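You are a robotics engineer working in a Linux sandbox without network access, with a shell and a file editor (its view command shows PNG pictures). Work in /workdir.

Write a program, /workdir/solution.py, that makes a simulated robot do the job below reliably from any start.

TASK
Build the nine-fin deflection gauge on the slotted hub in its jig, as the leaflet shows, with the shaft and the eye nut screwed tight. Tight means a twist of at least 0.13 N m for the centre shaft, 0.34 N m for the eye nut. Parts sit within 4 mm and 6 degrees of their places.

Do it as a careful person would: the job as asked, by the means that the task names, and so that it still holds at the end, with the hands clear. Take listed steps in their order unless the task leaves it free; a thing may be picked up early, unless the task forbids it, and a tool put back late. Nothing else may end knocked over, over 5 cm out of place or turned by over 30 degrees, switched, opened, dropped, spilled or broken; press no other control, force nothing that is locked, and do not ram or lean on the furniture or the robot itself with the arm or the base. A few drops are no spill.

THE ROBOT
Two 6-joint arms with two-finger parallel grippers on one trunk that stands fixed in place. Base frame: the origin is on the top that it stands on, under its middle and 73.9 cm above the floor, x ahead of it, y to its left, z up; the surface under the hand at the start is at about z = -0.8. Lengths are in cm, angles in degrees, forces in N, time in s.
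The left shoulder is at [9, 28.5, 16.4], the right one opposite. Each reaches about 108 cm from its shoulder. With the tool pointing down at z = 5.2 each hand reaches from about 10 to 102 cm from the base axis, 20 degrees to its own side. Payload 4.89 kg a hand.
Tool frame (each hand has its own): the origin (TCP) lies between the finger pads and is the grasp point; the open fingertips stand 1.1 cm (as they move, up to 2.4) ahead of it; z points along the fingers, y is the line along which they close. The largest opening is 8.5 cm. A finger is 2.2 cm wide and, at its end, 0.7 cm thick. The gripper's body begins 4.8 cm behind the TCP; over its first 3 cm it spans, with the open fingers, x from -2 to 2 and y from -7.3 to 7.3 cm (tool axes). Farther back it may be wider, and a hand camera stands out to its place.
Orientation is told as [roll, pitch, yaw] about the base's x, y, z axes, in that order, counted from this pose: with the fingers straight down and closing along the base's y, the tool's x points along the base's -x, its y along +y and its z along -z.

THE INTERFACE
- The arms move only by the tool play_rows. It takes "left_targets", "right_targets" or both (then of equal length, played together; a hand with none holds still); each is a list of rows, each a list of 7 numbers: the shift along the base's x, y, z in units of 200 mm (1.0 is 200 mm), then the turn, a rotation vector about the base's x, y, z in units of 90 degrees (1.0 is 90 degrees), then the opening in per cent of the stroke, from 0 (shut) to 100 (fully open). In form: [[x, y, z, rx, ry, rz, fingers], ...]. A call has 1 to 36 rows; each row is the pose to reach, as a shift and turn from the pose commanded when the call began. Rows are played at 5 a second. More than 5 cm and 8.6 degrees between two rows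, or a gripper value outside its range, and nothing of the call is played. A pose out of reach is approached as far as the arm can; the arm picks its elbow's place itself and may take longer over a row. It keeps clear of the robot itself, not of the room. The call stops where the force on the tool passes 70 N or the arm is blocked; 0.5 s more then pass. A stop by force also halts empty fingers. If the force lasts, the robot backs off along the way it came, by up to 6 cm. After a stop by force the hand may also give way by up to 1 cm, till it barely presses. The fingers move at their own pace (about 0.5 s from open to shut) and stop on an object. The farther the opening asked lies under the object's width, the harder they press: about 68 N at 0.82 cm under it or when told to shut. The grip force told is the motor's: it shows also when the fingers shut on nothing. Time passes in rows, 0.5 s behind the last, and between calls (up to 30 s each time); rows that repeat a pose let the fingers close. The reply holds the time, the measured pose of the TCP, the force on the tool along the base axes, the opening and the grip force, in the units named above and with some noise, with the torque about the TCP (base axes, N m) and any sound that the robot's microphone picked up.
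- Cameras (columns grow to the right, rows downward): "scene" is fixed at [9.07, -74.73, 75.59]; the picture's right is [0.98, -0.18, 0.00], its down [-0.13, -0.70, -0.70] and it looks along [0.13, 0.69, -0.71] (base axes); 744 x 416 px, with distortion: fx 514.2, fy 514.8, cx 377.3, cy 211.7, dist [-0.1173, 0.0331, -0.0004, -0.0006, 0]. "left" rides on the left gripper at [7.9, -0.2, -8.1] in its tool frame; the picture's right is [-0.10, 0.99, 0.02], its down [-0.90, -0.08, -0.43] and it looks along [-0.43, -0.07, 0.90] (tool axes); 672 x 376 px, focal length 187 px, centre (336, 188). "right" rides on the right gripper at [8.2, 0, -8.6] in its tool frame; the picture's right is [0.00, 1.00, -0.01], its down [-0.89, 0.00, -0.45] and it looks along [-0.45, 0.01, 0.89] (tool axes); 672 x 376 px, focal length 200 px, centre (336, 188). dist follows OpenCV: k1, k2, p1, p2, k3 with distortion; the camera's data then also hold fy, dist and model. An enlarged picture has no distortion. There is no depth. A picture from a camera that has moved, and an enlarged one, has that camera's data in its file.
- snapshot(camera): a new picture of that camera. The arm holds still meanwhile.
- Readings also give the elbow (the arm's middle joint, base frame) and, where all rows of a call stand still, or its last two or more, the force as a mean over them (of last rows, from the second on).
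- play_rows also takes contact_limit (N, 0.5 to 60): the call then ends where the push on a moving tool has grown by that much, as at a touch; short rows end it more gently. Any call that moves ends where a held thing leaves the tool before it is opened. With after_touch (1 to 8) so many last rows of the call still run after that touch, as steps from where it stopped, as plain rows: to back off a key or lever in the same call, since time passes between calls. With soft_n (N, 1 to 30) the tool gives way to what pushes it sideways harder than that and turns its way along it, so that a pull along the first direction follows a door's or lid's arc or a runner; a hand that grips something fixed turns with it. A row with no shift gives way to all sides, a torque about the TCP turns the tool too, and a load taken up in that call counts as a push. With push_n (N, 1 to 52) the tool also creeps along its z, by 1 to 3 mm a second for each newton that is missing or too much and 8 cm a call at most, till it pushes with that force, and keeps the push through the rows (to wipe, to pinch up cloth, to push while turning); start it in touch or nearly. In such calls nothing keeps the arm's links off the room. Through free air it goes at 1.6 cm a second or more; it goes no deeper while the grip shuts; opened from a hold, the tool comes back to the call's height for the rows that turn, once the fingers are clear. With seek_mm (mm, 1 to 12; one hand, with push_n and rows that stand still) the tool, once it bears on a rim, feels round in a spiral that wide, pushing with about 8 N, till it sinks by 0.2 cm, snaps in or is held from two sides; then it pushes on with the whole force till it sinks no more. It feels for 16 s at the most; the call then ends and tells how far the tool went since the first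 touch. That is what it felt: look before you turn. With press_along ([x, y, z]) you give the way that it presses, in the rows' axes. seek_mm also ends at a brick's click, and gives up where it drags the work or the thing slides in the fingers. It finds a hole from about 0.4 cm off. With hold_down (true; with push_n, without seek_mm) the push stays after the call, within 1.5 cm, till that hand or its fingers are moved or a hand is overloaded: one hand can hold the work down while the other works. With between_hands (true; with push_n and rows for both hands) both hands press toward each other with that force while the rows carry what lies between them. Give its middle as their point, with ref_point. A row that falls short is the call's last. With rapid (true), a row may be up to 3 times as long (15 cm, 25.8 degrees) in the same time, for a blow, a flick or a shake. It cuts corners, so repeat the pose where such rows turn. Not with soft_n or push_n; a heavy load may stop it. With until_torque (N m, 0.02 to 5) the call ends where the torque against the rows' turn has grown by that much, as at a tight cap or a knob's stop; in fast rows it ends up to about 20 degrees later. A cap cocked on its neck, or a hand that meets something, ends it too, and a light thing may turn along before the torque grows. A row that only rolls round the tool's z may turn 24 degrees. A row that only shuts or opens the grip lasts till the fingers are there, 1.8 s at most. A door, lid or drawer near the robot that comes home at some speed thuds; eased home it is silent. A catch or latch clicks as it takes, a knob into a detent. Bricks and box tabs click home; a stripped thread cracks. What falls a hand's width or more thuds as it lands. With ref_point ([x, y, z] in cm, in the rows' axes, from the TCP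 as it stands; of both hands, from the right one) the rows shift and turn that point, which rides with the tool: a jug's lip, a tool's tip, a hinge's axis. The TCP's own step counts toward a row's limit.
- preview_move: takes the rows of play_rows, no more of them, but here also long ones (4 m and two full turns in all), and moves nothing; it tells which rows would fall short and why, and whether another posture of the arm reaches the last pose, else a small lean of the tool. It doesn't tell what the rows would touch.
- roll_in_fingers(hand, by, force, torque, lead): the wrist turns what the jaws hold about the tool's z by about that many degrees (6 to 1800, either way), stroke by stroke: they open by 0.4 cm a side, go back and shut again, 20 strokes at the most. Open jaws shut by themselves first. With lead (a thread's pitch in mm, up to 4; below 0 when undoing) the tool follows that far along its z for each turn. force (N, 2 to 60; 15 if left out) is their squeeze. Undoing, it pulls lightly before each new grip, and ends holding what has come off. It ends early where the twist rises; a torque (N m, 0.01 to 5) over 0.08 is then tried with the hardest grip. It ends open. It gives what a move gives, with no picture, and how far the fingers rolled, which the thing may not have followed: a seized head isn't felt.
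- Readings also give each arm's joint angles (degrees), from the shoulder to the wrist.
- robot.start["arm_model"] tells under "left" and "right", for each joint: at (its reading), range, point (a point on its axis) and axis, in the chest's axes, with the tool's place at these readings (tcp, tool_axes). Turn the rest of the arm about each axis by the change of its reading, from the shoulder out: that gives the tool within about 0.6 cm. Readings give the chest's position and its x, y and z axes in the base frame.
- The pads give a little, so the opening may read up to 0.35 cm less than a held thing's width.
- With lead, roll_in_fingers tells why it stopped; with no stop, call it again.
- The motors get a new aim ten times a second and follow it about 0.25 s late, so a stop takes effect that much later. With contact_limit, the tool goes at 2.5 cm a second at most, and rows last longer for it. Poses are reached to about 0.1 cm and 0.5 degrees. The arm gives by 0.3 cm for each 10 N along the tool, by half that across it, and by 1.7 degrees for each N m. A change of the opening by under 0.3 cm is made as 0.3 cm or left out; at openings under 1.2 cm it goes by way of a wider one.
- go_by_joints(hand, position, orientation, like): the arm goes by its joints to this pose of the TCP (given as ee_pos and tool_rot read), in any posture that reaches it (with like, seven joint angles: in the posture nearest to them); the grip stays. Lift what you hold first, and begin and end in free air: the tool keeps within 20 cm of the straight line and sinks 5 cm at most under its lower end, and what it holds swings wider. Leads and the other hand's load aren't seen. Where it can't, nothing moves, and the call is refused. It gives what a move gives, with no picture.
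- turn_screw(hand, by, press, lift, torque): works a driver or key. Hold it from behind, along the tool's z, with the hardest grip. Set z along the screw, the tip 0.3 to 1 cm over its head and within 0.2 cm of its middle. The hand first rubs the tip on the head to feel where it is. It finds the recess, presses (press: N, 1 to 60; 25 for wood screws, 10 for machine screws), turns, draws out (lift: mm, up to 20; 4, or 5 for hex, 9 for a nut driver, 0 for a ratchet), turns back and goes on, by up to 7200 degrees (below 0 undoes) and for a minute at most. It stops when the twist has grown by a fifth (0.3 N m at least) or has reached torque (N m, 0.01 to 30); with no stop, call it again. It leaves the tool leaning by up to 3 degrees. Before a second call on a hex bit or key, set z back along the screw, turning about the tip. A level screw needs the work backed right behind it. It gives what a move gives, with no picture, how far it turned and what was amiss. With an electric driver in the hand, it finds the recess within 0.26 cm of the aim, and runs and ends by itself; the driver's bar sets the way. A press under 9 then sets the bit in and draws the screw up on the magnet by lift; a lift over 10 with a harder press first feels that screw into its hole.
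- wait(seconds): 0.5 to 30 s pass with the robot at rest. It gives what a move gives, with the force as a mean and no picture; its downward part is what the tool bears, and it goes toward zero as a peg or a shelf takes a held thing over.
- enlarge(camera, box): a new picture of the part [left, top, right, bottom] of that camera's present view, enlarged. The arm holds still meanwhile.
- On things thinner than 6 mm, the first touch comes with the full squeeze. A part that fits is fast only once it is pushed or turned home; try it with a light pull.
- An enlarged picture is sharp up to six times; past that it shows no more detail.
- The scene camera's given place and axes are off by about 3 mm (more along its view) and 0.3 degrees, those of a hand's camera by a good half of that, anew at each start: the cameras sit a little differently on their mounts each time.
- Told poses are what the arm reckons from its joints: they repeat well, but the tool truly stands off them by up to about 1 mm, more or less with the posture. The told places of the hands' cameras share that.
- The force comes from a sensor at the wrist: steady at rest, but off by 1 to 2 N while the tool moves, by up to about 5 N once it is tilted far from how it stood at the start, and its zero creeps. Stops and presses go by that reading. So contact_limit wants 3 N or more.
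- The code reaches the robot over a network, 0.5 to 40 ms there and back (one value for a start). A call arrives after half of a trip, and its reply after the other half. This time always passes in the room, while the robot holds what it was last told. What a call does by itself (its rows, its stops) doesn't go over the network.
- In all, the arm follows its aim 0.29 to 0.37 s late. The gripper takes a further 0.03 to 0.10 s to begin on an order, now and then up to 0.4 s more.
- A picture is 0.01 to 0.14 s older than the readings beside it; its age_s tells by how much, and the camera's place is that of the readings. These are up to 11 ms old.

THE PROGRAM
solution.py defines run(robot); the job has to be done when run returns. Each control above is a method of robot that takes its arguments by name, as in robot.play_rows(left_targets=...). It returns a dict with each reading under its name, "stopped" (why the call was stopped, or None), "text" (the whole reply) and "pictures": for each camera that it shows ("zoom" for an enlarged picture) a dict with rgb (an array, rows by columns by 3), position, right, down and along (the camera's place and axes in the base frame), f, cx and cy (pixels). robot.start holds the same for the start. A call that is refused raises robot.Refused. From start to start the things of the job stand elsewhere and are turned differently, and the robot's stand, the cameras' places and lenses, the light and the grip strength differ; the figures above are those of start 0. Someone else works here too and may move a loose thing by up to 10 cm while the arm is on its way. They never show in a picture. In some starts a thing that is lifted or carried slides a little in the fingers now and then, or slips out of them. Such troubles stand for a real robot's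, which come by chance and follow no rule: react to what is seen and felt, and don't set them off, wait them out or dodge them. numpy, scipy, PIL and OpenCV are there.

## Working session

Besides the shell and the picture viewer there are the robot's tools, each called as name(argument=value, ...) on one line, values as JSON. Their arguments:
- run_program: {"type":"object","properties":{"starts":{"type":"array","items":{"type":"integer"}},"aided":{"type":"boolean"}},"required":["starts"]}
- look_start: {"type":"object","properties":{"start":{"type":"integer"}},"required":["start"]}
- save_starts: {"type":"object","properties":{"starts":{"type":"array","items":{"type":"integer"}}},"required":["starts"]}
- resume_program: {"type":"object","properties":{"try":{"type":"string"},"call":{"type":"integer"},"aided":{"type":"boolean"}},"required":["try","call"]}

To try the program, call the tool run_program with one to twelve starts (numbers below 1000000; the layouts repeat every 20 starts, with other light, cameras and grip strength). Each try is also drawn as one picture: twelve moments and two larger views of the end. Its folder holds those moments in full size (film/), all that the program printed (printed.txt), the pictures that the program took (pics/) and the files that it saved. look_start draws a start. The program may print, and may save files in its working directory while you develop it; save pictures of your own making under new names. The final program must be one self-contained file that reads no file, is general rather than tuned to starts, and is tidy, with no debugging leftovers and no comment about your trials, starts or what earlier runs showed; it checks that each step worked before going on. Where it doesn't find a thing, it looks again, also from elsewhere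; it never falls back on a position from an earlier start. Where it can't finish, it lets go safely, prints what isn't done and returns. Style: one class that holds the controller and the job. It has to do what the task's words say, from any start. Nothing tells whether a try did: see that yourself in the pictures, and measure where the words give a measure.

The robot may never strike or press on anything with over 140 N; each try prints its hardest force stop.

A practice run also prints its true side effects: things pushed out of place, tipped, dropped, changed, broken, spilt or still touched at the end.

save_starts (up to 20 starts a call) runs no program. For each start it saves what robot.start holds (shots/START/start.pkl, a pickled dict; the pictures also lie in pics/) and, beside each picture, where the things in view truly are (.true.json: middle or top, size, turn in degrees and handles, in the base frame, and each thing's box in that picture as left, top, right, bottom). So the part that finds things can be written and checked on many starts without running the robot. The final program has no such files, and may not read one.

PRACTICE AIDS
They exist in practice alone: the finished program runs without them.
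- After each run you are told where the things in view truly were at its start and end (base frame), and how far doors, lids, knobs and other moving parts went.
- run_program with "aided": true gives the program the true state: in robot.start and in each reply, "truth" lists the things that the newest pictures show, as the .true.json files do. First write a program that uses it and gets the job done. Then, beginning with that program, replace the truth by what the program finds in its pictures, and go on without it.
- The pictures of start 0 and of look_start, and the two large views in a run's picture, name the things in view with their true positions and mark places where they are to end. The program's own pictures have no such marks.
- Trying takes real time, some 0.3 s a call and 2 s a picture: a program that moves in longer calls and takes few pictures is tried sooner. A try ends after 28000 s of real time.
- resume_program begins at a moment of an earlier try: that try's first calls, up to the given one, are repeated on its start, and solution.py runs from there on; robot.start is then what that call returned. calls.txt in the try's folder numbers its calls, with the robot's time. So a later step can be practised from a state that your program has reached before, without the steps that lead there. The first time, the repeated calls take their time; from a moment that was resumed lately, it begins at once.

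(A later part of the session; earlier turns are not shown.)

```bash
cd /workdir && cat dev/p3.py dev/p4.py
```

```text
# ---------------------------------------------------------------- the arms

HANDS = ('left', 'right')
OTHER = {'left': 'right', 'right': 'left'}
INWARD = {'left': -1, 'right': 1}
SHOULDER = {hand: np.array([6., -42. * INWARD[hand], 16.4]) for hand in HANDS}
UPPER_ARM, FOREARM, WRIST_ASIDE, WRIST_AHEAD, TOOL_LENGTH = 42.5, 39.2, 13.4, 10., 24.2
STROKE, ROW_SHIFT, ROW_TURN = 8.5, 4.4, 7.8
FINGERS_DOWN = np.diag([-1., 1., -1.])


def downward(yaw, tilt=0.):
    return turn(UP, yaw) @ turn(LEFT, tilt) @ FINGERS_DOWN


def fingertip(opening):
    """How far the fingertips stand ahead of the TCP."""
    return np.sqrt(5.7 ** 2 - (opening / 2 - .62) ** 2) - 3.3


def posture(hand, p, R):
    """Poses in the arm's own terms: azimuth, stretch, height, and the wrist's pitch, roll and spin."""
    wrist = p - TOOL_LENGTH * R[..., 2] - SHOULDER[hand]
    radius = np.maximum(norm(wrist[..., :2]), WRIST_ASIDE + .1)
    azimuth = bearing(wrist) - INWARD[hand] * np.degrees(np.arcsin(WRIST_ASIDE / radius))
    angles = Rotation.from_matrix(turn(UP, -azimuth) @ R @ FINGERS_DOWN).as_euler('YXZ', degrees=True)
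    return np.stack([wrap(azimuth), np.sqrt(radius ** 2 - WRIST_ASIDE ** 2), p[..., 2], *angles.T], -1)


def poses(hand, q):
    """The tool's places and axes for rows of postures."""
    R = turn(UP, q[:, 0]) @ Rotation.from_euler('YXZ', q[:, 3:], degrees=True).as_matrix() @ FINGERS_DOWN
    p = SHOULDER[hand] + q[:, 1:2] * heading(q[:, 0]) + WRIST_ASIDE * heading(q[:, 0] + 90 * INWARD[hand])
    return (p + TOOL_LENGTH * R[:, :, 2]) * LEVEL + q[:, 2:3] * UP, R


def wrist_in_plane(q):
    """How far ahead of and above the shoulder the forearm ends."""
    pitch, roll = np.radians(q[:, 3:5].T)
    return (q[:, 1] - WRIST_AHEAD * np.cos(pitch),
            q[:, 2] + TOOL_LENGTH * np.cos(pitch) * np.cos(roll) + WRIST_AHEAD * np.sin(pitch) - SHOULDER['left'][2])


def overreach(q):
    ahead, above = wrist_in_plane(q)
    return np.maximum(ahead - np.sqrt(np.maximum((UPPER_ARM + FOREARM - .7) ** 2 - above ** 2, 0)), 0)


def arm_angles(q):
    """The upper arm's lean and the elbow's bend."""
    ahead, above = wrist_in_plane(q)
    span = np.clip(np.hypot(ahead, above), 4, UPPER_ARM + FOREARM - 1e-6)
    lean = np.arctan2(ahead, above) - np.arccos((span ** 2 + UPPER_ARM ** 2 - FOREARM ** 2) / (2 * span * UPPER_ARM))
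    return np.degrees([lean, np.arccos((span ** 2 - UPPER_ARM ** 2 - FOREARM ** 2) / (2 * UPPER_ARM * FOREARM))])


def between(hand, start, end):
    """Rows of postures within reach from the start to the end, the last one twice."""
    def rows(count):
        q = np.linspace(start, end, count + 1)
        q[:, 1] -= overreach(q)
        return q
    p, R = poses(hand, rows(20))
    longest = max(norm(np.diff(p, axis=0)).max() / ROW_SHIFT, norm(turn_of(R[1:] @ R[:-1].mT)).max() / ROW_TURN)
    q = rows(int(20 * longest) + 1)
    return np.r_[q[1:], q[-1:]]


def through(hand, *corners):
    legs = [between(hand, a, b) for a, b in pairwise(corners) if abs(a - b).max() > 1e-6]
    return np.concatenate(legs or [corners[:1]])


def hand_balls(opening):
    """Balls that fill the fingers (first), the gripper and its camera, in the tool's axes."""
    tip, half = fingertip(opening), opening / 2
    finger = (.4, .4, .4), (.5, 1.2, .5), (.65, 2.2, .65), (.7, 3.3, .7), (1.4, 4.5, .7), (2.6, 5.1, .7), (4.1, 5.7, .7)
    fingers = [(x * (1.1 - r), y * (half + out), tip - back, r) for x, y, (out, back, r) in product((1, -1), (1, -1), finger)]
    links = [(0, y * across, z, 2) for y, (across, z) in
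             product((1, -1), ((2.9 + .6 * half, tip - 7.4), (4.2 + .25 * half, -7), (1.5, -6.8), (4.3, -9.5)))]
    body = [(0, 0, -12, 4), (0, 0, -15, 4.4), (0, 0, -19, 4.2), (0, 0, -24.2, 4.5),
            (8.2, 0, -9, 2.1), (5.5, 0, -12, 2), (-4.3, 0, -12.5, 2.2)]
    return np.array(fingers + links + body)


FINGERS, HAND, LOWER_ARM, TRUNK = np.s_[:, :28], np.s_[:, :47], np.s_[:, :53], np.s_[:, 53:]
MAST = np.array([(0, 0, 1, 6), (0, 0, 8, 6)] + [(2 - z / 5, 0, z, 3.) for z in range(14, 100, 4)])
STAND = np.r_[MAST, [(6, y, z, 7.) for y in (42, -42) for z in (2, 9, 16)]]


def arm_balls(hand, q, opening, load=np.zeros((0, 4))):
    """For rows of postures, balls that fill the arm from the fingertips to the shoulder, and its load."""
    p, R = poses(hand, q)
    out, aside = heading(q[:, 0]), heading(q[:, 0] + 90 * INWARD[hand])
    ahead, above = wrist_in_plane(q)
    lean = np.radians(arm_angles(q)[0])[:, None]
    wrist = SHOULDER[hand] + ahead[:, None] * out + above[:, None] * UP
    upper = UPPER_ARM * (np.sin(lean) * out + np.cos(lean) * UP)
    elbow = SHOULDER[hand] + upper
    links = ([((wrist + WRIST_ASIDE * aside + p - TOOL_LENGTH * R[:, :, 2]) / 2, 4.2)]
             + [(wrist + d * aside, 5) for d in (WRIST_ASIDE, 6.5, -.5)]
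             + [(wrist + t * (elbow - wrist), 4.2) for t in np.arange(1, 7) / 7]
             + [(elbow + d * aside, 6) for d in (2.7, 14.5)]
             + [(SHOULDER[hand] + 13.8 * aside + t * upper, 5.2) for t in np.arange(1, 6) / 6]
             + [(SHOULDER[hand] + d * aside, 6) for d in (6, 11, 15.8)])
    links = np.stack([np.c_[centre, np.full(len(q), r)] for centre, r in links], 1)

    def carried(balls):
        return np.concatenate([p[:, None] + balls[:, :3] @ R.mT,
                               np.broadcast_to(balls[:, 3:], (len(q), len(balls), 1))], 2)
    return np.concatenate([carried(hand_balls(opening)), links], 1), carried(load)


def gaps(balls, others):
    """For each ball, the gap to the nearest of the others."""
    squares = (balls[..., :3] ** 2).sum(-1)[..., None] + (others[:, :3] ** 2).sum(1) - 2 * balls[..., :3] @ others[:, :3].T
    return (np.sqrt(abs(squares)) - others[:, 3]).min(-1) - balls[..., 3]


# ---------------------------------------------------------------- the room

CEILING = 34
CYLINDERS = {'hub': [(5.6, -6.3, 0), (1.6, 0, .7), (.5, 0, 2.2)],
             'shaft': [(1.3, 0, 11.6), (.75, 11.6, 16.8)], 'cap': [(5.6, 0, 2.4), (1.6, 0, 4.1)],
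             'washer': [(1.75, 0, .5)], 'collar': [(2.05, 0, .9)], 'nut': [(1.4, 0, 1.4)]}
BOXES = {'fin': [((0, -.3, 0), (2.3, .3, 14.3)), ((0, -.3, 2.2), (5.15, .3, 12.1))],
         'rack': [((-3.2, -2.8, -.8), (5.4, 2.8, 1.85))], 'nut': [((-2.3, -.5, 1.4), (2.3, .5, 5.9))],
         'board': [((-12.3, -3.43, 0), (12.3, 3.43, BOARD_HEIGHT)), ((-9.6, -.6, 0), (9.6, .6, 2.55))],
         'jig': [((-5.2, -7.4, 0), (5.2, 7.4, 1.5))]}


def block_gap(excess):
    return norm(np.maximum(excess, 0)) + np.minimum(excess.max(-1), 0)


def thing_gaps(balls, parts):
    """For each ball, the gap to the nearest of these things, if that is under 6 cm."""
    flat = balls.reshape(-1, 4)
    gap = np.full(len(flat), 6.)
    for part in parts:
        near = np.flatnonzero(norm(flat[:, :3] - part.p) < 26 + flat[:, 3])
        q = (flat[near, :3] - part.p) @ part.R
        excesses = [np.c_[norm(q[:, :2]) - r * part.size[0], np.maximum(low * part.size[2] - q[:, 2], q[:, 2] - high * part.size[2])]
                    for r, low, high in CYLINDERS.get(part.kind, ())]
        excesses += [np.maximum(low * part.size - q, q - high * part.size) for low, high in BOXES.get(part.kind, ())]
        for excess in excesses:
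            gap[near] = np.minimum(gap[near], block_gap(excess) - flat[near, 3])
    return gap.reshape(balls.shape[:-1])


def hulls(part):
    """The corners of the blocks that enclose the thing."""
    rim = heading(np.arange(12) * 30.)
    return ([at(part, np.concatenate([r * rim + z * UP for z in ends])) for r, *ends in CYLINDERS.get(part.kind, ())]
            + [at(part, list(product(*zip(*box)))) for box in BOXES.get(part.kind, ())])


def bare_wood(view, z):
    """The pixels that have the colour of the bench top."""
    red, green, blue = cv2.split(np.log(blur(view.rgb.astype(np.float32), .8) + 3))
    hues = red - blue, green - (red + blue) / 2
    middle = np.array([5, -40, z]), (45, 80), 1
    valid = from_above(view, view.unblocked, *middle) > 0
    counts, *edges = np.histogram2d(*[from_above(view, hue, *middle)[valid] for hue in hues], 80, ((.1, 1.7), (-.4, .4)))
    cell = np.unravel_index(blur(counts, 2.5).argmax(), counts.shape)
    warm, tint = (hue - edge[i:i + 2].mean() for hue, edge, i in zip(hues, edges, cell))
    mask = ((warm > -.16) & (warm < .22) & (abs(tint) < .08)).astype(np.uint8)
    return cv2.morphologyEx(cv2.medianBlur(mask, 3), cv2.MORPH_OPEN, np.ones((5, 5))) * view.unblocked


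def room_map(views, z, parts):
    """From each 1 cm cell the distance to anything unknown, below zero inside it.

    Something stands wherever the views show neither bare wood nor a known thing, and it is taken
    to reach up as far as no view sees the wood through it.  Beyond the bench it counts as a wall.
    """
    floor, cells = CORNER + z * UP, EXTENT[:2]
    clear, covered = np.zeros(EXTENT[::-1], np.uint8), np.zeros(cells[::-1], np.uint8)
    for view in views:
        other = view.unblocked * (1 - view.wood)
        for corners in (corners for part in parts for corners in hulls(part)):
            pixels = cv2.convexHull(np.clip(project(view, corners), -9999, 9999).round().astype(np.int32))
            cv2.polylines(cv2.fillConvexPoly(other, pixels, 0), [pixels], True, 0, 5)
        covered += from_above(view, other, floor, cells, 1)
        for level in range(min(CEILING, int(view.eye[2] - z - 3))):
            clear[level] += from_above(view, view.wood, floor + level * UP, cells, 1)
    x, y = np.meshgrid(*(CORNER[i] + np.arange(cells[i]) for i in (0, 1)))
    foot = (covered >= 3 + 3 * clear[0].astype(int)) & (x > np.where(abs(abs(y) - 42) < 11, 17, 8))
    foot = ndimage.binary_opening(foot, np.ones((3, 3)))
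    near, taken = ndimage.binary_dilation(foot), np.zeros(clear.shape, bool)
    taken[0] = foot
    for level in range(1, CEILING):
        taken[level] = ndimage.binary_dilation(taken[level - 1]) & (near if level < 22 else foot) & (clear[level] == 0)
    if len(wood := np.argwhere(ndimage.binary_opening(clear[0] > covered, np.ones((7, 7))))):
        bench = cv2.fillConvexPoly(np.zeros_like(covered), cv2.convexHull(wood[:, ::-1].astype(np.int32)), 1)
        taken |= foot & (bench == 0)
    distance = ndimage.distance_transform_edt(~taken) - ndimage.distance_transform_edt(taken)
    return Record(floor=floor, distance=distance.astype(np.float32))


def room_gaps(room, balls):
    cell = np.moveaxis(balls[..., 2::-1] - room.floor[::-1], -1, 0)
    return ndimage.map_coordinates(room.distance, cell, order=1, mode='nearest') - balls[..., 3]
# ---------------------------------------------------------------- how the parts rest and are held

# name, seat on the hub, depth of the fit, likeness beyond doubt
PARTS = {kind: Record(name=name, seat=np.array(seat), depth=depth, plain=plain) for kind, name, seat, depth, plain in (
    ('shaft', 'centre shaft', (0, 0, 1.3), .85, .4),
    ('fin', 'fin', (2.16, 0, -TAB_HEIGHT), TAB_HEIGHT, .4),
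    ('cap', 'nose cap', (0, 0, 10.83), 6.7, .4),
    ('washer', 'brass washer', (0, 0, 14.92), 2.6, .58),
    ('collar', 'red collar', (0, 0, 15.42), 2.1, .58),
    ('nut', 'eye nut', (0, 0, 16.92), .75, .55))}
ORDER = ['shaft'] + 9 * ['fin'] + ['cap', 'washer', 'collar', 'nut']
THREADED = ('shaft', 'nut')

# a point to grip at, how far the fingertips go past it, and how wide the part is there
STANDING = {'shaft': ((0, 0, 11.6), -.35, 1.49), 'fin': ((2.37, 0, FIN_HEIGHT), 3.65, .53), 'cap': ((0, 0, 2.4), -.12, 3.2),
            'washer': ((0, 0, 0), 0, 3.44), 'collar': ((0, 0, 0), -.05, 4.1), 'nut': ((0, 0, EYE_HEIGHT), 1.15, .97)}
LYING = {'shaft': ((0, 0, 5.5), 1.2, 2.55), 'fin': ((FIN_WIDTH / 2, 0, FIN_HEIGHT / 2), 1.2, FIN_WIDTH),
         'nut': ((0, 0, EYE_HEIGHT), 1.2, 4.57)}


def middle_of(part):
    return at(part, DRAWINGS[part.kind].box.mean(0))


def radius_of(part):
    return norm(np.ptp(DRAWINGS[part.kind].box, axis=0) * part.size) / 2


def top_of(part):
    return at(part, DRAWINGS[part.kind].box)[:, 2].max()


def lies(part):
    return part.kind in LYING and part.R[2, 2] < .8


def flat(part):
    return np.ptp(at(part, DRAWINGS[part.kind].box)[:, 2]) < 1.3


def beyond_doubt(part):
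    """The likeness above which a sighting of this part is no chance."""
    return PARTS[part.kind].plain + lies(part) * {'fin': .28, 'shaft': .12}.get(part.kind, 0)


def end_for_end(fin):
    return thing('fin', at(fin, FIN_HEIGHT * UP), fin.R * (1, -1, -1), fin.size)


def attitudes(kind, size, bench):
    """Sets of guesses at how the part rests, the likeliest first, each with the heights of its clearest edges."""
    wide, _, tall = size

    def standing(foot, edges, step=360):
        z = bench + foot * tall
        return [thing(kind, z * UP, R, size) for R in turn(UP, np.arange(0., 360, step))], z + np.array(edges) * tall

    def lying(height, rise, edge, step):
        axes = heading(np.arange(0., 360, step)) + np.tan(np.radians(rise)) * UP
        return [thing(kind, (bench + height) * UP, frame(z, np.cross(UP, z)), size) for z in axes], [bench + edge]

    if kind == 'fin':
        return [standing(RACK_FLOOR, (FIN_HEIGHT - TAB_HEIGHT, FIN_HEIGHT), 7.5), lying(.27 * wide, 0, .4, 4)]
    if kind == 'shaft':
        return [standing(foot, (11.6, 15.3, SHAFT_HEIGHT)) for foot in (BOARD_HEIGHT, 0)] + [lying(1.28 * wide, 0, 1.2, 4)]
    if kind == 'nut':
        return [lying(1.35 * wide, -11.5, .8, 15), lying(1.25 * wide + BOARD_HEIGHT * tall, -25, 1.1, 15),
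                lying(1.37 * wide, 5, 1.5, 15)] + [standing(foot, (1.4, EYE_HEIGHT + EYE_RADIUS), 15) for foot in (0, BOARD_HEIGHT)]
    edges = {'cap': (1.85, 4.1), 'washer': (.4,), 'collar': (.7,)}[kind]
    return [standing(foot, edges) for foot in (0, BOARD_HEIGHT, RACK_HEIGHT, HUB_HEIGHT + 13.15)]


def nearest_pieces(views, part, margin, count=8):
    middle = middle_of(part)
    showing = [view for view in views if shown(view, project(view, middle), -60)]
    return cut(sorted(showing, key=lambda view: norm(view.eye - middle))[:count], part, margin)


def overlaps(part, others):
    core = at(part, STANDING[part.kind][0]) if part.kind == 'fin' else middle_of(part)
    if part.kind == 'nut':
        core = at(part, EYE_HEIGHT * UP)
    return thing_gaps(np.r_[core, 0], others) < (1 if part.kind == 'fin' and not lies(part) else 0)


def detect(views, kind, count, size, bench, known, phantoms, least):
    """Up to so many parts of this kind that the views show beside the known things.

    least is the share of a likeness beyond doubt that will do, except where a sighting proved false.
    """
    scored = []
    for guesses, heights in attitudes(kind, size, bench):
        for guess in candidates(views, guesses, heights, 6 + 2 * ORDER.count(kind)):
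            if not overlaps(guess, known):
                pieces = nearest_pieces(views, guess, .5)
                part = fit(guess, pieces, [.5, .5, .2, 0, 0, 5 * (kind in LYING)], .3)
                scored.append((likeness(part, pieces)[0] / beyond_doubt(part), part))
        found, sure = [], 0
        for score, part in sorted(scored, key=lambda pair: -pair[0]):
            if score > (1.05 if overlaps(part, phantoms) else least) and len(found) < count and not overlaps(part, found):
                found.append(part)
                sure += score > 1
        if sure == count:
            break
    return found


def stature(views, fins, bench):
    """The parts' size in height, by the fins that stand in their racks."""
    fins = [moved(fin, (bench + RACK_FLOOR * fin.size[2] - fin.p[2]) * UP) for fin in fins]
    return np.median([fit(fin, nearest_pieces(views, fin, .5), [.3, .3, 0, 0, 0, 3, 0, .04]).size[2] for fin in fins])


def find_fixtures(views, hub, bench):
    """The jig's foot, and the parts board if the views show it."""
    guesses = [thing('jig', hub.p * LEVEL + bench * UP, R @ hub.R, hub.size) for R in turn(UP, np.arange(9) * 40.)]
    jig = search(guesses, nearest_pieces(views, guesses[0], 3), lattice(.2, .2), .3, [hub])
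    guesses = [thing('board', bench * UP, R, hub.size) for R in turn(UP, np.arange(0., 180, 2))]
    fixtures, best = [jig], .4
    for guess in candidates(views, guesses, [bench + BOARD_HEIGHT * hub.size[2]], 12):
        if all(norm((guess.p - shoulder) * LEVEL) > 12 for shoulder in SHOULDER.values()):
            pieces, along = nearest_pieces(views, guess, 3), np.outer(np.arange(-3, 3, .15), guess.R[:, 0])
            board = fit(search([guess], pieces, along, .15), pieces, [.5, .5, 0, 0, 0, 2])
            if (score := likeness(board, pieces)[0]) > best:
                fixtures, best = [jig, board], score
    return fixtures


def measure(part, views, others, reach):
    """The part where these close views show it, and its likeness there."""
    pieces = cut(views, part, reach)
    others = [other for other in others if norm(middle_of(other) - middle_of(part)) < 16]
    spin = 5 * (lies(part) or part.kind in ('fin', 'nut'))
    upright = thing(part.kind, part.p, frame(UP, part.R[:, 0]), part.size)
    start = search([part], pieces, lattice(reach, .12), .12, others)
    free = fit(start, pieces, [.5, .5, .3, 4, 4, spin], .35, others)
    score = likeness(free, pieces, others=others)[0]
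    if free.R[2, 2] > .99:
        upright = moved(upright, middle_of(free) - middle_of(upright))
        upright = fit(upright, pieces, [.5, .5, .3, 0, 0, spin], .25, others)
        if (plumb := likeness(upright, pieces, others=others)[0]) > score - .04:
            return upright, plumb
    return free, score


def sighted(part, views, axes, slack):
    """A held part as these views show it, given how far it may be off along these axes."""
    pieces = cut(views, part, .4)
    seen = fit(search([part], pieces, lattice(.3, .1) @ axes.T, .1), pieces, slack, .3, axes=axes)
    return seen if likeness(seen, pieces)[0] > .3 else part


def holding(part, spot, R, back, floor=-99.):
    """The grasp of this spot by a tool that comes from the back, its fingertips staying above the floor."""
    point, depth, width = at(part, spot[0]), spot[1], spot[2] * part.size[0]
    lean = R[:, 0] @ back
    tips = point + np.clip(4 * lean, -.7, .7) * R[:, 0] + (.4 * abs(lean) - depth) * back
    tips = tips + max(floor + 1.1 * abs(R[2, 0]) + (width / 2 + .7) * abs(R[2, 1]) - tips[2], 0) * back
    rise = ((at(part, DRAWINGS[part.kind].box) - tips) @ back).max() + 1.1 * abs(lean) + 2.5
    p = tips - fingertip(width) * R[:, 2]
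    return Record(part=part, p=p, R=R, back=back, hover=p + rise * back, width=width, opening=width + 1.7)


def grasps(part, bench):
    """The ways to take the part from where it rests, each with its own awkwardness."""
    if lies(part):
        spot = LYING[part.kind]
        across = unit(np.cross(UP, part.R[:, 2])) if part.kind == 'shaft' else part.R[:, 0]
        across = unit(across * LEVEL) if abs(across[2]) < .1 else across
        back = unit(UP - across * across[2])
        ahead = np.cross(across, back) * -np.sign(np.cross(across, back) @ part.R[:, 2])
        yaws = {'nut': {0: 0, 15: .2, -15: .2, 30: .7, -30: .7, 180: 2, 152: 2.7, -152: 2.7},
                'shaft': {0: 0, 180: 2}, 'fin': {0: 0, 180: 0}}[part.kind]
    else:
        spot, back, ahead = STANDING[part.kind], part.R[:, 2], part.R[:, 0]
        yaws = {0: 0, 180: .3} if part.kind in ('fin', 'nut') else dict.fromkeys(range(0, 360, 10), 0)
    ways = []
    for yaw, tilt in product(yaws, (0, 10, -10, 20, -20, 30, -30)):
        way = holding(part, spot, turn(back, yaw) @ frame(-back, ahead) @ turn(LEFT, tilt), back, bench)
        way.cost = yaws[yaw] + abs(tilt) / 40 + (tilt / 30) ** 2
        if lies(part) and part.kind != 'fin':
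            way.cost += 6 * max(-way.R[:, 2] @ part.R[:, 2], 0)
        ways.append(way)
    return ways


def free_spot(load):
    """Where a second hand takes a part that is held lying: by its top, away from the nearer finger."""
    point, depth, width = STANDING[load.kind]
    return point + .7 * load.R[0, 0] * np.sign(load.R[0, 2]) * AHEAD * (load.kind == 'nut'), depth, width


def in_tool(part, p, R):
    return thing(part.kind, (part.p - p) @ R, R.T @ part.R, part.size)


def carrying(load, goal):
    """The tool's pose that brings its load to the goal."""
    R = goal.R @ load.R.T
    return goal.p - R @ load.p, R


def load_balls(load, sag):
    """Balls in the tool's axes that fill the load, also where it would be after sliding this far."""
    rows = {'fin': [(x, 0, z, 1) for x in (1, 4.2) for z in (1 + .6 * (x - 1), 5, 7, 9)],
            'shaft': [(0, 0, z, 1.4) for z in range(1, 12, 2)], 'nut': [(0, 0, 1, 1.6), (0, 0, EYE_HEIGHT, 2.3)],
            'cap': [(*(4.3 * heading(a) + 1.2 * UP), 1.4) for a in np.arange(12) * 30.]}.get(load.kind, [(0, 0, 1, 2)])
    balls = np.c_[at(load, np.array(rows)[:, :3]), np.array(rows)[:, 3]]
    return np.r_[balls, balls + (0, 0, sag, 0)]
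```

```bash
cd /workdir && sed -n 1,380p dev/p5.py
```

```text
# ---------------------------------------------------------------- the controller and the job

PARKED = np.array([0., 10, 72, 0, 0, 0])
SURVEY = ((0, 22), (0, 34), (25, 44), (42, 52), (62, 40), (25, 26))
CALIBRATION = ((-135, 20, 0), (-45, 20, 0), (45, 20, 0), (135, 20, 0), (90, 38, 0), (90, 27, 22), (-90, 27, 22), (-90, 38, 0))
# how much of the shift and of the wrist's turn is done at a route's middle corner, and how far that bulges out
DETOURS = ((.5, .5, 0), (0, 1, 0), (1, 0, 0), (.5, .5, 10), (.5, .5, -10))
COLLISION = 4
NO_BALLS = np.zeros((0, 4))
SHAFT_TORQUE, NUT_TORQUE, THREAD_LEAD, THREAD_TRAVEL = .25, .5, .15, .6
ATTEMPTS = 10


class GaugeBuilder:
    """A step that fails raises RuntimeError and is tried again; LookupError ends the job."""

    def __init__(self, robot):
        self.robot, self.now = robot, dict(robot.start)
        self.opening = dict.fromkeys(HANDS, STROKE)
        self.load, self.gripped = dict.fromkeys(HANDS), dict.fromkeys(HANDS)
        self.snags = {hand: [] for hand in HANDS}
        self.error = {hand: np.zeros(9) for hand in HANDS}
        self.camera = {}
        for hand in HANDS:
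            p, R = self.pose(hand)
            camera = self.camera[hand] = view_of(robot.start['pictures'][hand], hand, R)
            camera.eye, camera.axes = (camera.eye - p) @ R, R.T @ camera.axes
        self.bench, self.size = -.5, np.ones(3)
        self.built, self.loose, self.fixtures, self.phantoms = [], [], [], []
        self.overviews, self.tried_grasps = [], []
        self.room = room_map([], self.bench, [])
        self.origin = self.missed_at = None

    # ------------------------------------------------------------ readings and plain moves

    def call(self, control, **arguments):
        reply = getattr(self.robot, control)(**arguments)
        self.now.update(reply)
        for hand in HANDS:
            if self.load[hand] and self.width(hand) < .55 * self.gripped[hand]:
                self.missed_at, self.load[hand] = self.pose(hand)[0], None
                raise RuntimeError('it slipped out of the fingers')
        return reply

    def pose(self, hand):
        R = Rotation.from_euler('xyz', self.now[hand + '_tool_rot'], degrees=True).as_matrix() @ FINGERS_DOWN
        return self.now[hand + '_ee_pos'] + self.error[hand][6:], R

    def posture(self, hand):
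        return posture(hand, *self.pose(hand))

    def width(self, hand):
        return self.now[hand + '_grip_width']

    def held(self, hand):
        (p, R), load = self.pose(hand), self.load[hand]
        return thing(load.kind, p + R @ load.p, R @ load.R, load.size)

    def force_at_rest(self, hand):
        return np.array(self.call('wait', seconds=.5)[hand + '_contact_force'])

    def play(self, hand, places, turns, **options):
        """Moves the tool through these poses; tells why it stopped short, if it did."""
        while len(places):
            p, R = self.pose(hand)
            swings = turn_of(turns[:36] @ R.T)
            count = np.r_[norm(swings) > 150, True].argmax()
            rows = np.c_[(places[:count] - p) / 20, swings[:count] / 90, np.full(count, 100 * self.opening[hand] / STROKE)]
            if stopped := self.call('play_rows', **{hand + '_targets': rows.tolist()}, **options)['stopped']:
                return stopped
            if norm(self.pose(hand)[0] - places[count - 1]) > .7:
                raise RuntimeError("the arm didn't get there")
            places, turns = places[count:], turns[count:]
        return None

    def glide(self, hand, p, R=None, pace=ROW_SHIFT, **options):
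        """A straight move."""
        start, axes = self.pose(hand)
        swing = np.zeros(3) if R is None else turn_of(R @ axes.T)
        count = int(max(norm(p - start) / pace, norm(swing) / ROW_TURN)) + 1
        share = np.arange(1, count + 1) / count
        return self.play(hand, start + np.outer(share, p - start), turn(swing, share) @ axes, **options)

    def shift(self, hand, step, **options):
        return self.glide(hand, self.pose(hand)[0] + step, **options)

    def roll(self, hand, angle, sink=0., about=None, **options):
        """Turns the tool clockwise about an upright axis, by default its own."""
        p, R = self.pose(hand)
        about, count = p if about is None else about, int(abs(angle) / ROW_TURN) + 1
        share = np.arange(1, count + 1) / count
        swings = turn(UP, -share * angle)
        return self.play(hand, about + swings @ (p - about) - np.outer(share, sink * UP), swings @ R, **options)

    def grip(self, hand, opening):
        self.opening[hand] = min(opening, STROKE)
        self.shift(hand, 0.)

    # ------------------------------------------------------------ keeping clear

    def crowding(self, hand, q, opening, load=NO_BALLS, spare=None, beside=None, finger_room=.5):
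        """For rows of postures, how near the arm comes to anything: 0 is well clear, 1 about touching."""
        arm, load = arm_balls(hand, q, opening, load)
        if beside is None:
            beside = arm_balls(OTHER[hand], PARKED[None], STROKE)[0][0]
        balls = np.concatenate([arm, load], 1)
        gap = thing_gaps(balls, [part for part in self.built + self.loose + self.fixtures if part is not spare])
        above = balls[..., 2] - balls[..., 3] - self.bench
        above[FINGERS] += 1
        gap = np.minimum(np.minimum(gap, above), gaps(balls, beside) - 2)
        gap[LOWER_ARM] = np.minimum(gap[LOWER_ARM], gaps(arm[LOWER_ARM], STAND))
        gap[:, :arm.shape[1]] = np.minimum(gap[:, :arm.shape[1]], gaps(arm, MAST) - 1)
        own = norm(arm[HAND][:, :, None, :3] - arm[TRUNK][:, None, :, :3]) - arm[TRUNK][:, None, :, 3]
        gap[HAND] = np.minimum(gap[HAND], own.min(2) - arm[HAND][..., 3] - 2.5)
        wanted = np.full(gap.shape, 2.)
        wanted[FINGERS] = finger_room
        known = np.clip(1 - gap / wanted, 0, 1) ** 2 + 6 * np.maximum(-gap, 0)
        unknown = np.maximum(2.5 - room_gaps(self.room, balls), 0) ** 1.5 / 8
        beyond = (overreach(q) > .01) | (np.hypot(*wrist_in_plane(q)) < 15.8) | (abs(q[:, 5]) > 171) | (abs(q[:, 4]) > 62)
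        snagged = sum(2 * np.exp(-norm((q - snag) / (12, 6, 6, 20, 20, 60)) ** 2) for snag in self.snags[hand])
        return known.max(1) + unknown.max(1) + snagged + 50 * beyond

    def approach_cost(self, hand, p, R, opening, rises=(0, 4, 9, 15), **options):
        """For each pose, the crowding on coming straight down to it."""
        q = posture(hand, p, R)[:, None] + np.outer(rises, (0, 0, 1, 0, 0, 0))
        return self.crowding(hand, q.reshape(-1, 6), opening, **options).reshape(len(p), -1).max(1)

    def arm(self, hand):
        return arm_balls(hand, self.posture(hand)[None], self.width(hand))[0][0]

    def route(self, hand, goal):
        """Rows of postures to the goal: up, across and down, as low and as straight as is clear."""
        start = self.posture(hand)
        load = load_balls(self.load[hand], 2.) if self.load[hand] else NO_BALLS
        crowding = partial(self.crowding, hand, opening=max(self.width(hand), self.opening[hand]),
                           beside=self.arm(OTHER[hand]))
        given, options = crowding(np.array([start, goal])).max(), []
        lowest = min((max if self.load[hand] else min)(start[2], goal[2]), 45)
        for (shifted, turned, bulge), height in product(DETOURS, np.arange(lowest, 60, 2.5)):
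            ends = np.array([start, goal])
            ends[:, 2] = np.maximum(ends[:, 2], height)
            corner = ends[0] + np.repeat([shifted, turned], 3) * (ends[1] - ends[0]) + (0, bulge, 0, 0, 0, 0)
            straight = (shifted, turned, bulge) == DETOURS[0]
            across = through(hand, *ends) if straight else through(hand, ends[0], corner, ends[1])
            up, down = through(hand, start, ends[0]), through(hand, ends[1], goal)
            worst = max(crowding(across, load=load, finger_room=2).max(), crowding(np.r_[up, down]).max() - given)
            options.append((worst + height / 200 + .15 * (not straight), np.r_[up, across, down]))
            if worst < .01:
                break
        cost, q = min(options, key=lambda option: option[0])
        if cost > COLLISION + given:
            raise RuntimeError('there is no clear way')
        return q

    def travel(self, hand, goal):
        """Goes to a posture, feeling its way where the room isn't known to be clear.

        Where the arm is held up, it backs off, and the spot is shunned from then on.
        """
        q, load = self.route(hand, goal), self.load[hand]
        doubtful = ndimage.binary_dilation(room_gaps(self.room, arm_balls(hand, q, self.width(hand))[0][HAND]).min(1) < 0)
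        try:
            for slowly, rows in groupby(range(len(q)), doubtful.item):
                if self.play(hand, *poses(hand, q[list(rows)]), **({'contact_limit': 12} if slowly else {})):
                    raise RuntimeError('the arm was stopped on its way')
        except (RuntimeError, self.robot.Refused):
            if self.load[hand] is load:
                row = norm(q - self.posture(hand)).argmin()
                self.snags[hand].append(q[min(row + 1, len(q) - 1)])
                self.glide(hand, *(path[max(row - 1, 0)] for path in poses(hand, q)), pace=1)
            raise

    def go(self, hand, p, R):
        self.travel(hand, posture(hand, p, R))

    def parked(self, hand):
        return abs(self.posture(hand) - PARKED).max() < 2

    def park(self, hand):
        if not self.parked(hand):
            self.travel(hand, PARKED)

    def make_ready(self):
        """Lifts both hands, brings a backward-reaching arm round, and parks them."""
        for hand in HANDS:
            self.shift(hand, max(43 - self.pose(hand)[0][2], 0) * UP)
        for hand in sorted(HANDS, key=lambda hand: self.posture(hand)[0] * INWARD[hand]):
            first = self.now[hand + '_joint angles'][0]
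            q = np.array([[first * INWARD[hand], 12, 60, 0, 0, 0]])
            if abs(wrap(q[0, 0] - self.posture(hand)[0])) > 10:
                lean, bend = arm_angles(q)[:, 0].tolist()
                self.call('go_by_joints', hand=hand, position=poses(hand, q)[0][0].tolist(),
                          orientation=[0, 0, first * INWARD[hand]], like=[first, lean, 0, bend, lean + bend, 90, 0])
            self.park(hand)

    # ------------------------------------------------------------ looking

    def picture(self, hand, box=None):
        if box is None:
            picture = self.call('snapshot', camera=hand)['pictures'][hand]
        else:
            picture = self.call('enlarge', camera=hand, box=[float(edge) for edge in box])['pictures']['zoom']
        view = view_of(picture, hand, self.pose(hand)[1])
        remount(view, self.error[hand])
        balls = np.concatenate([self.arm('left'), self.arm('right'), STAND])
        view.blind = balls[norm(balls[:, :3] - view.eye) > balls[:, 3] + 1]
        view.unblocked = unblocked(view)
        return view

    def zoom(self, hand, points, margin):
        """An enlarged picture that shows these points and this much round them."""
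        camera, (p, R) = self.camera[hand], self.pose(hand)
        points, full = (points - p) @ R, np.array(camera.rgb.shape[1::-1])
        pixels, spare = project(camera, points), margin * camera.f / norm(points - camera.eye)[:, None]
        low, high = (pixels - spare).min(0), (pixels + spare).max(0)
        half = full / 2 * np.clip(((high - low) / full).max(), 1 / 6, 1 / 1.5)
        centre = np.clip((low + high) / 2, half, full - half)
        return self.picture(hand, np.r_[centre - half, centre + half])

    def look_at(self, hand, part, margin=2.):
        return self.zoom(hand, at(part, DRAWINGS[part.kind].box), margin)

    def overview(self, hand):
        view = self.picture(hand)
        view.wood = bare_wood(view, self.bench)
        self.overviews.append(view)

    def map_room(self):
        self.room = room_map(self.overviews, self.bench, self.built + self.loose + self.fixtures)

    def survey(self, yaw=0.):
        """Views of the whole bench from high above."""
        views, self.overviews = [], []
        for hand in HANDS:
            self.park(OTHER[hand])
            self.opening[hand] = STROKE
            for azimuth, stretch in SURVEY:
                self.travel(hand, np.array([azimuth * INWARD[hand], stretch, 40, 0, 0, (yaw - azimuth) * INWARD[hand]]))
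                self.overview(hand)
                views += [self.picture(hand, (207, top, 465, top + 144)) for top in (0, 90, 170)[:2 + (stretch > 30)]]
        return views

    def stand_off(self, hand, point, sights, nearest=14., spare=None):
        """Brings the camera where it sees the point from another side than along these sight lines."""
        self.park(OTHER[hand])
        now, options = self.posture(hand), []
        R = np.array([downward(yaw, tilt) for yaw in np.arange(0., 360, 30) for tilt in (0., 14.)])
        for distance in nearest + np.array([0, 7, 14, 22]):
            p = point - distance * R[:, :, 2]
            q, line = posture(hand, p, R), self.camera[hand].eye - distance * UP
            beam = np.c_[distance * UP + np.outer(np.arange(5, 20, 2), unit(line)), np.zeros(8)]
            cost = (2 * self.crowding(hand, q, STROKE, finger_room=2) + distance / 80 + abs(q[:, 5] - now[5]) / 900
                    + np.minimum(self.crowding(hand, q, STROKE, beam, spare), 1) / 2)
            for sight in sights:
                cost += np.exp(-(norm(R @ unit(line) - unit(sight)) / .4) ** 2)
            options.append((cost.min(), q[cost.argmin()]))
        self.opening[hand] = STROKE
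        self.travel(hand, min(options, key=lambda option: option[0])[1])

    def calibrate(self, hand, hub):
        """Learns how this hand's camera sits from all-round views of the hub; gives the hub and the views."""
        self.park(OTHER[hand])
        azimuth, views = posture(hand, hub.p, FINGERS_DOWN)[0], []
        for yaw, distance, tilt in CALIBRATION:
            R = downward(azimuth + yaw, tilt)
            q = posture(hand, hub.p - distance * R[:, 2], R)
            if self.crowding(hand, q[None], STROKE)[0] < 1:
                self.travel(hand, q)
                views.append(self.zoom(hand, hub.p[None], 7))
        self.error[hand], hub = calibration(views, hub, self.error[hand])
        return hub, views

    def find_hub(self):
        """Finds the hub, and by it the cameras' errors, the bench's height and the parts' size."""
        for yaw in (0., 70., -50.):
            views = self.survey(yaw)
            self.map_room()
            for guess in hub_candidates(views)[:1]:
                guesses = [thing('hub', guess.p, guess.R, (wide, wide, 1)) for wide in np.arange(.8, 1.12, .03)]
                hub = search(guesses, nearest_pieces(views, guess, 2, 3), lattice(1.4, .2), .2)
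                try:
                    (right, close), (left, _) = (self.calibrate(hand, hub) for hand in HANDS[::-1])
                except RuntimeError:
                    continue
                hub = thing('hub', (left.p + right.p) / 2, right.R, (left.size + right.size) / 2)
                hub.size[2] = (right.p[2] - bench_height(close, right.p - HUB_HEIGHT * UP, 1.6)) / HUB_HEIGHT
                self.error['left'][6:], self.error['right'][6:] = hub.p - left.p, hub.p - right.p
                self.built, self.size, self.bench = [hub], hub.size, hub.p[2] - HUB_HEIGHT * hub.size[2]
                for view in views + self.overviews:
                    remount(view, self.error[view.hand])
                return views
        raise LookupError("the slotted hub isn't to be seen")

    def lacking(self, kind):
        return ORDER.count(kind) - sum(part.kind == kind for part in self.built + self.loose)

    def take_stock(self, views, least=.7):
        """Looks in these views for every part whose place isn't known."""
        for kind in ('cap', 'collar', 'washer', 'shaft', 'fin', 'nut'):
            if self.lacking(kind):
                phantoms = [part for part in self.phantoms if part.kind == kind]
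                for part in detect(views, kind, self.lacking(kind), self.size, self.bench,
                                   self.built + self.loose, phantoms, least):
                    self.loose.append(part)
                    if kind == 'fin' and not lies(part):
                        self.fixtures.append(thing('rack', part.p, part.R, part.size))

    def nearer_hand(self, point):
        return min(HANDS, key=lambda hand: abs(norm((point - SHOULDER[hand]) * LEVEL) - 42))

    def look_round(self, place):
        """Views of the bench round a place, from four sides."""
        point, views = place * LEVEL + (self.bench + 4) * UP, []
        hand = self.nearer_hand(point)
        for _ in range(4):
            self.stand_off(hand, point, [view.eye - point for view in views], 32)
            views.append(self.zoom(hand, point[None], 19))
        return views

    def locate(self, kind):
        """The part of this kind to take next; looks again, and from elsewhere, if none is known."""
        if self.missed_at is not None:
            place, self.missed_at = self.missed_at, None
            self.take_stock(self.look_round(place), .92)
        for yaw in (0., 70., -50., None):
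            if parts := [part for part in self.loose if part.kind == kind]:
                return min(parts, key=lambda part: (lies(part), len(self.tries_at(part)), norm(part.p - self.built[0].p)))
            if yaw is None:
                raise LookupError(f"the {PARTS[kind].name} isn't to be seen")
            self.take_stock(self.survey(yaw))
            self.phantoms = []
            self.map_room()

    def tries_at(self, part):
        return [way for way in self.tried_grasps if way.part.kind == part.kind and norm(way.part.p - part.p) < 2]

    def give_up(self, part, why):
        """Stops believing in a part, so that it is looked for anew."""
        self.loose = [other for other in self.loose if other is not part]
        self.phantoms.append(part)
        raise RuntimeError(why)

    def examine(self, part, views, reach):
        """Measures a loose part anew, and gives it up if the newest view doesn't show it there."""
        loose = [other for other in self.loose if other is not part]
        seen, score = measure(part, views, self.built + loose, reach)
        latest = likeness(seen, cut(views[-1:], seen, .5), lattice(.2, .1), self.built + loose).max()
        if score < .8 * beyond_doubt(seen) or latest < .5 * score:
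            self.missed_at = part.p
            self.give_up(part, "it isn't where it seemed to be")
        self.loose = loose + [seen]
        return seen

    # ------------------------------------------------------------ handling

    def free_seats(self, kind):
        hub = self.built[0]
        seats = [thing(kind, hub.p + R @ (PARTS[kind].seat * hub.size), R, hub.size)
                 for R in turn(UP, np.arange(9) * 40.) @ hub.R]
        return [seat for seat in seats if not any(part.kind == kind and norm(part.p - seat.p) < .7 for part in self.built)]

    def best_seat(self, hand, load):
        """The cost and the place of the best seat; slots that are awkward for the other hand go first."""
        seats = self.free_seats(load.kind)
        p, R = map(np.array, zip(*(carrying(load, seat) for seat in seats)))
        cost = self.approach_cost(hand, p, R, STANDING[load.kind][2], rises=(1, 4, 8), finger_room=.2)
        if load.kind == 'fin':
            cost -= abs(posture(OTHER[hand], p, R)[:, 5]) / 2000
        else:
            cost += abs(posture(hand, p, R)[:, 5] - (90 if load.kind == 'nut' else .5 * self.posture(hand)[5])) / 500
        return cost.min(), seats[cost.argmin()]

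    def plan_grasp(self, part):
        """The hand and the grasp that keep clearest of everything."""
        options = []
        for hand in HANDS:
            ways = grasps(part, self.bench)
            p, R = np.array([way.p for way in ways]), np.array([way.R for way in ways])
            q = posture(hand, p, R)
            crowdings = self.approach_cost(hand, p, R, ways[0].opening, spare=part)
```

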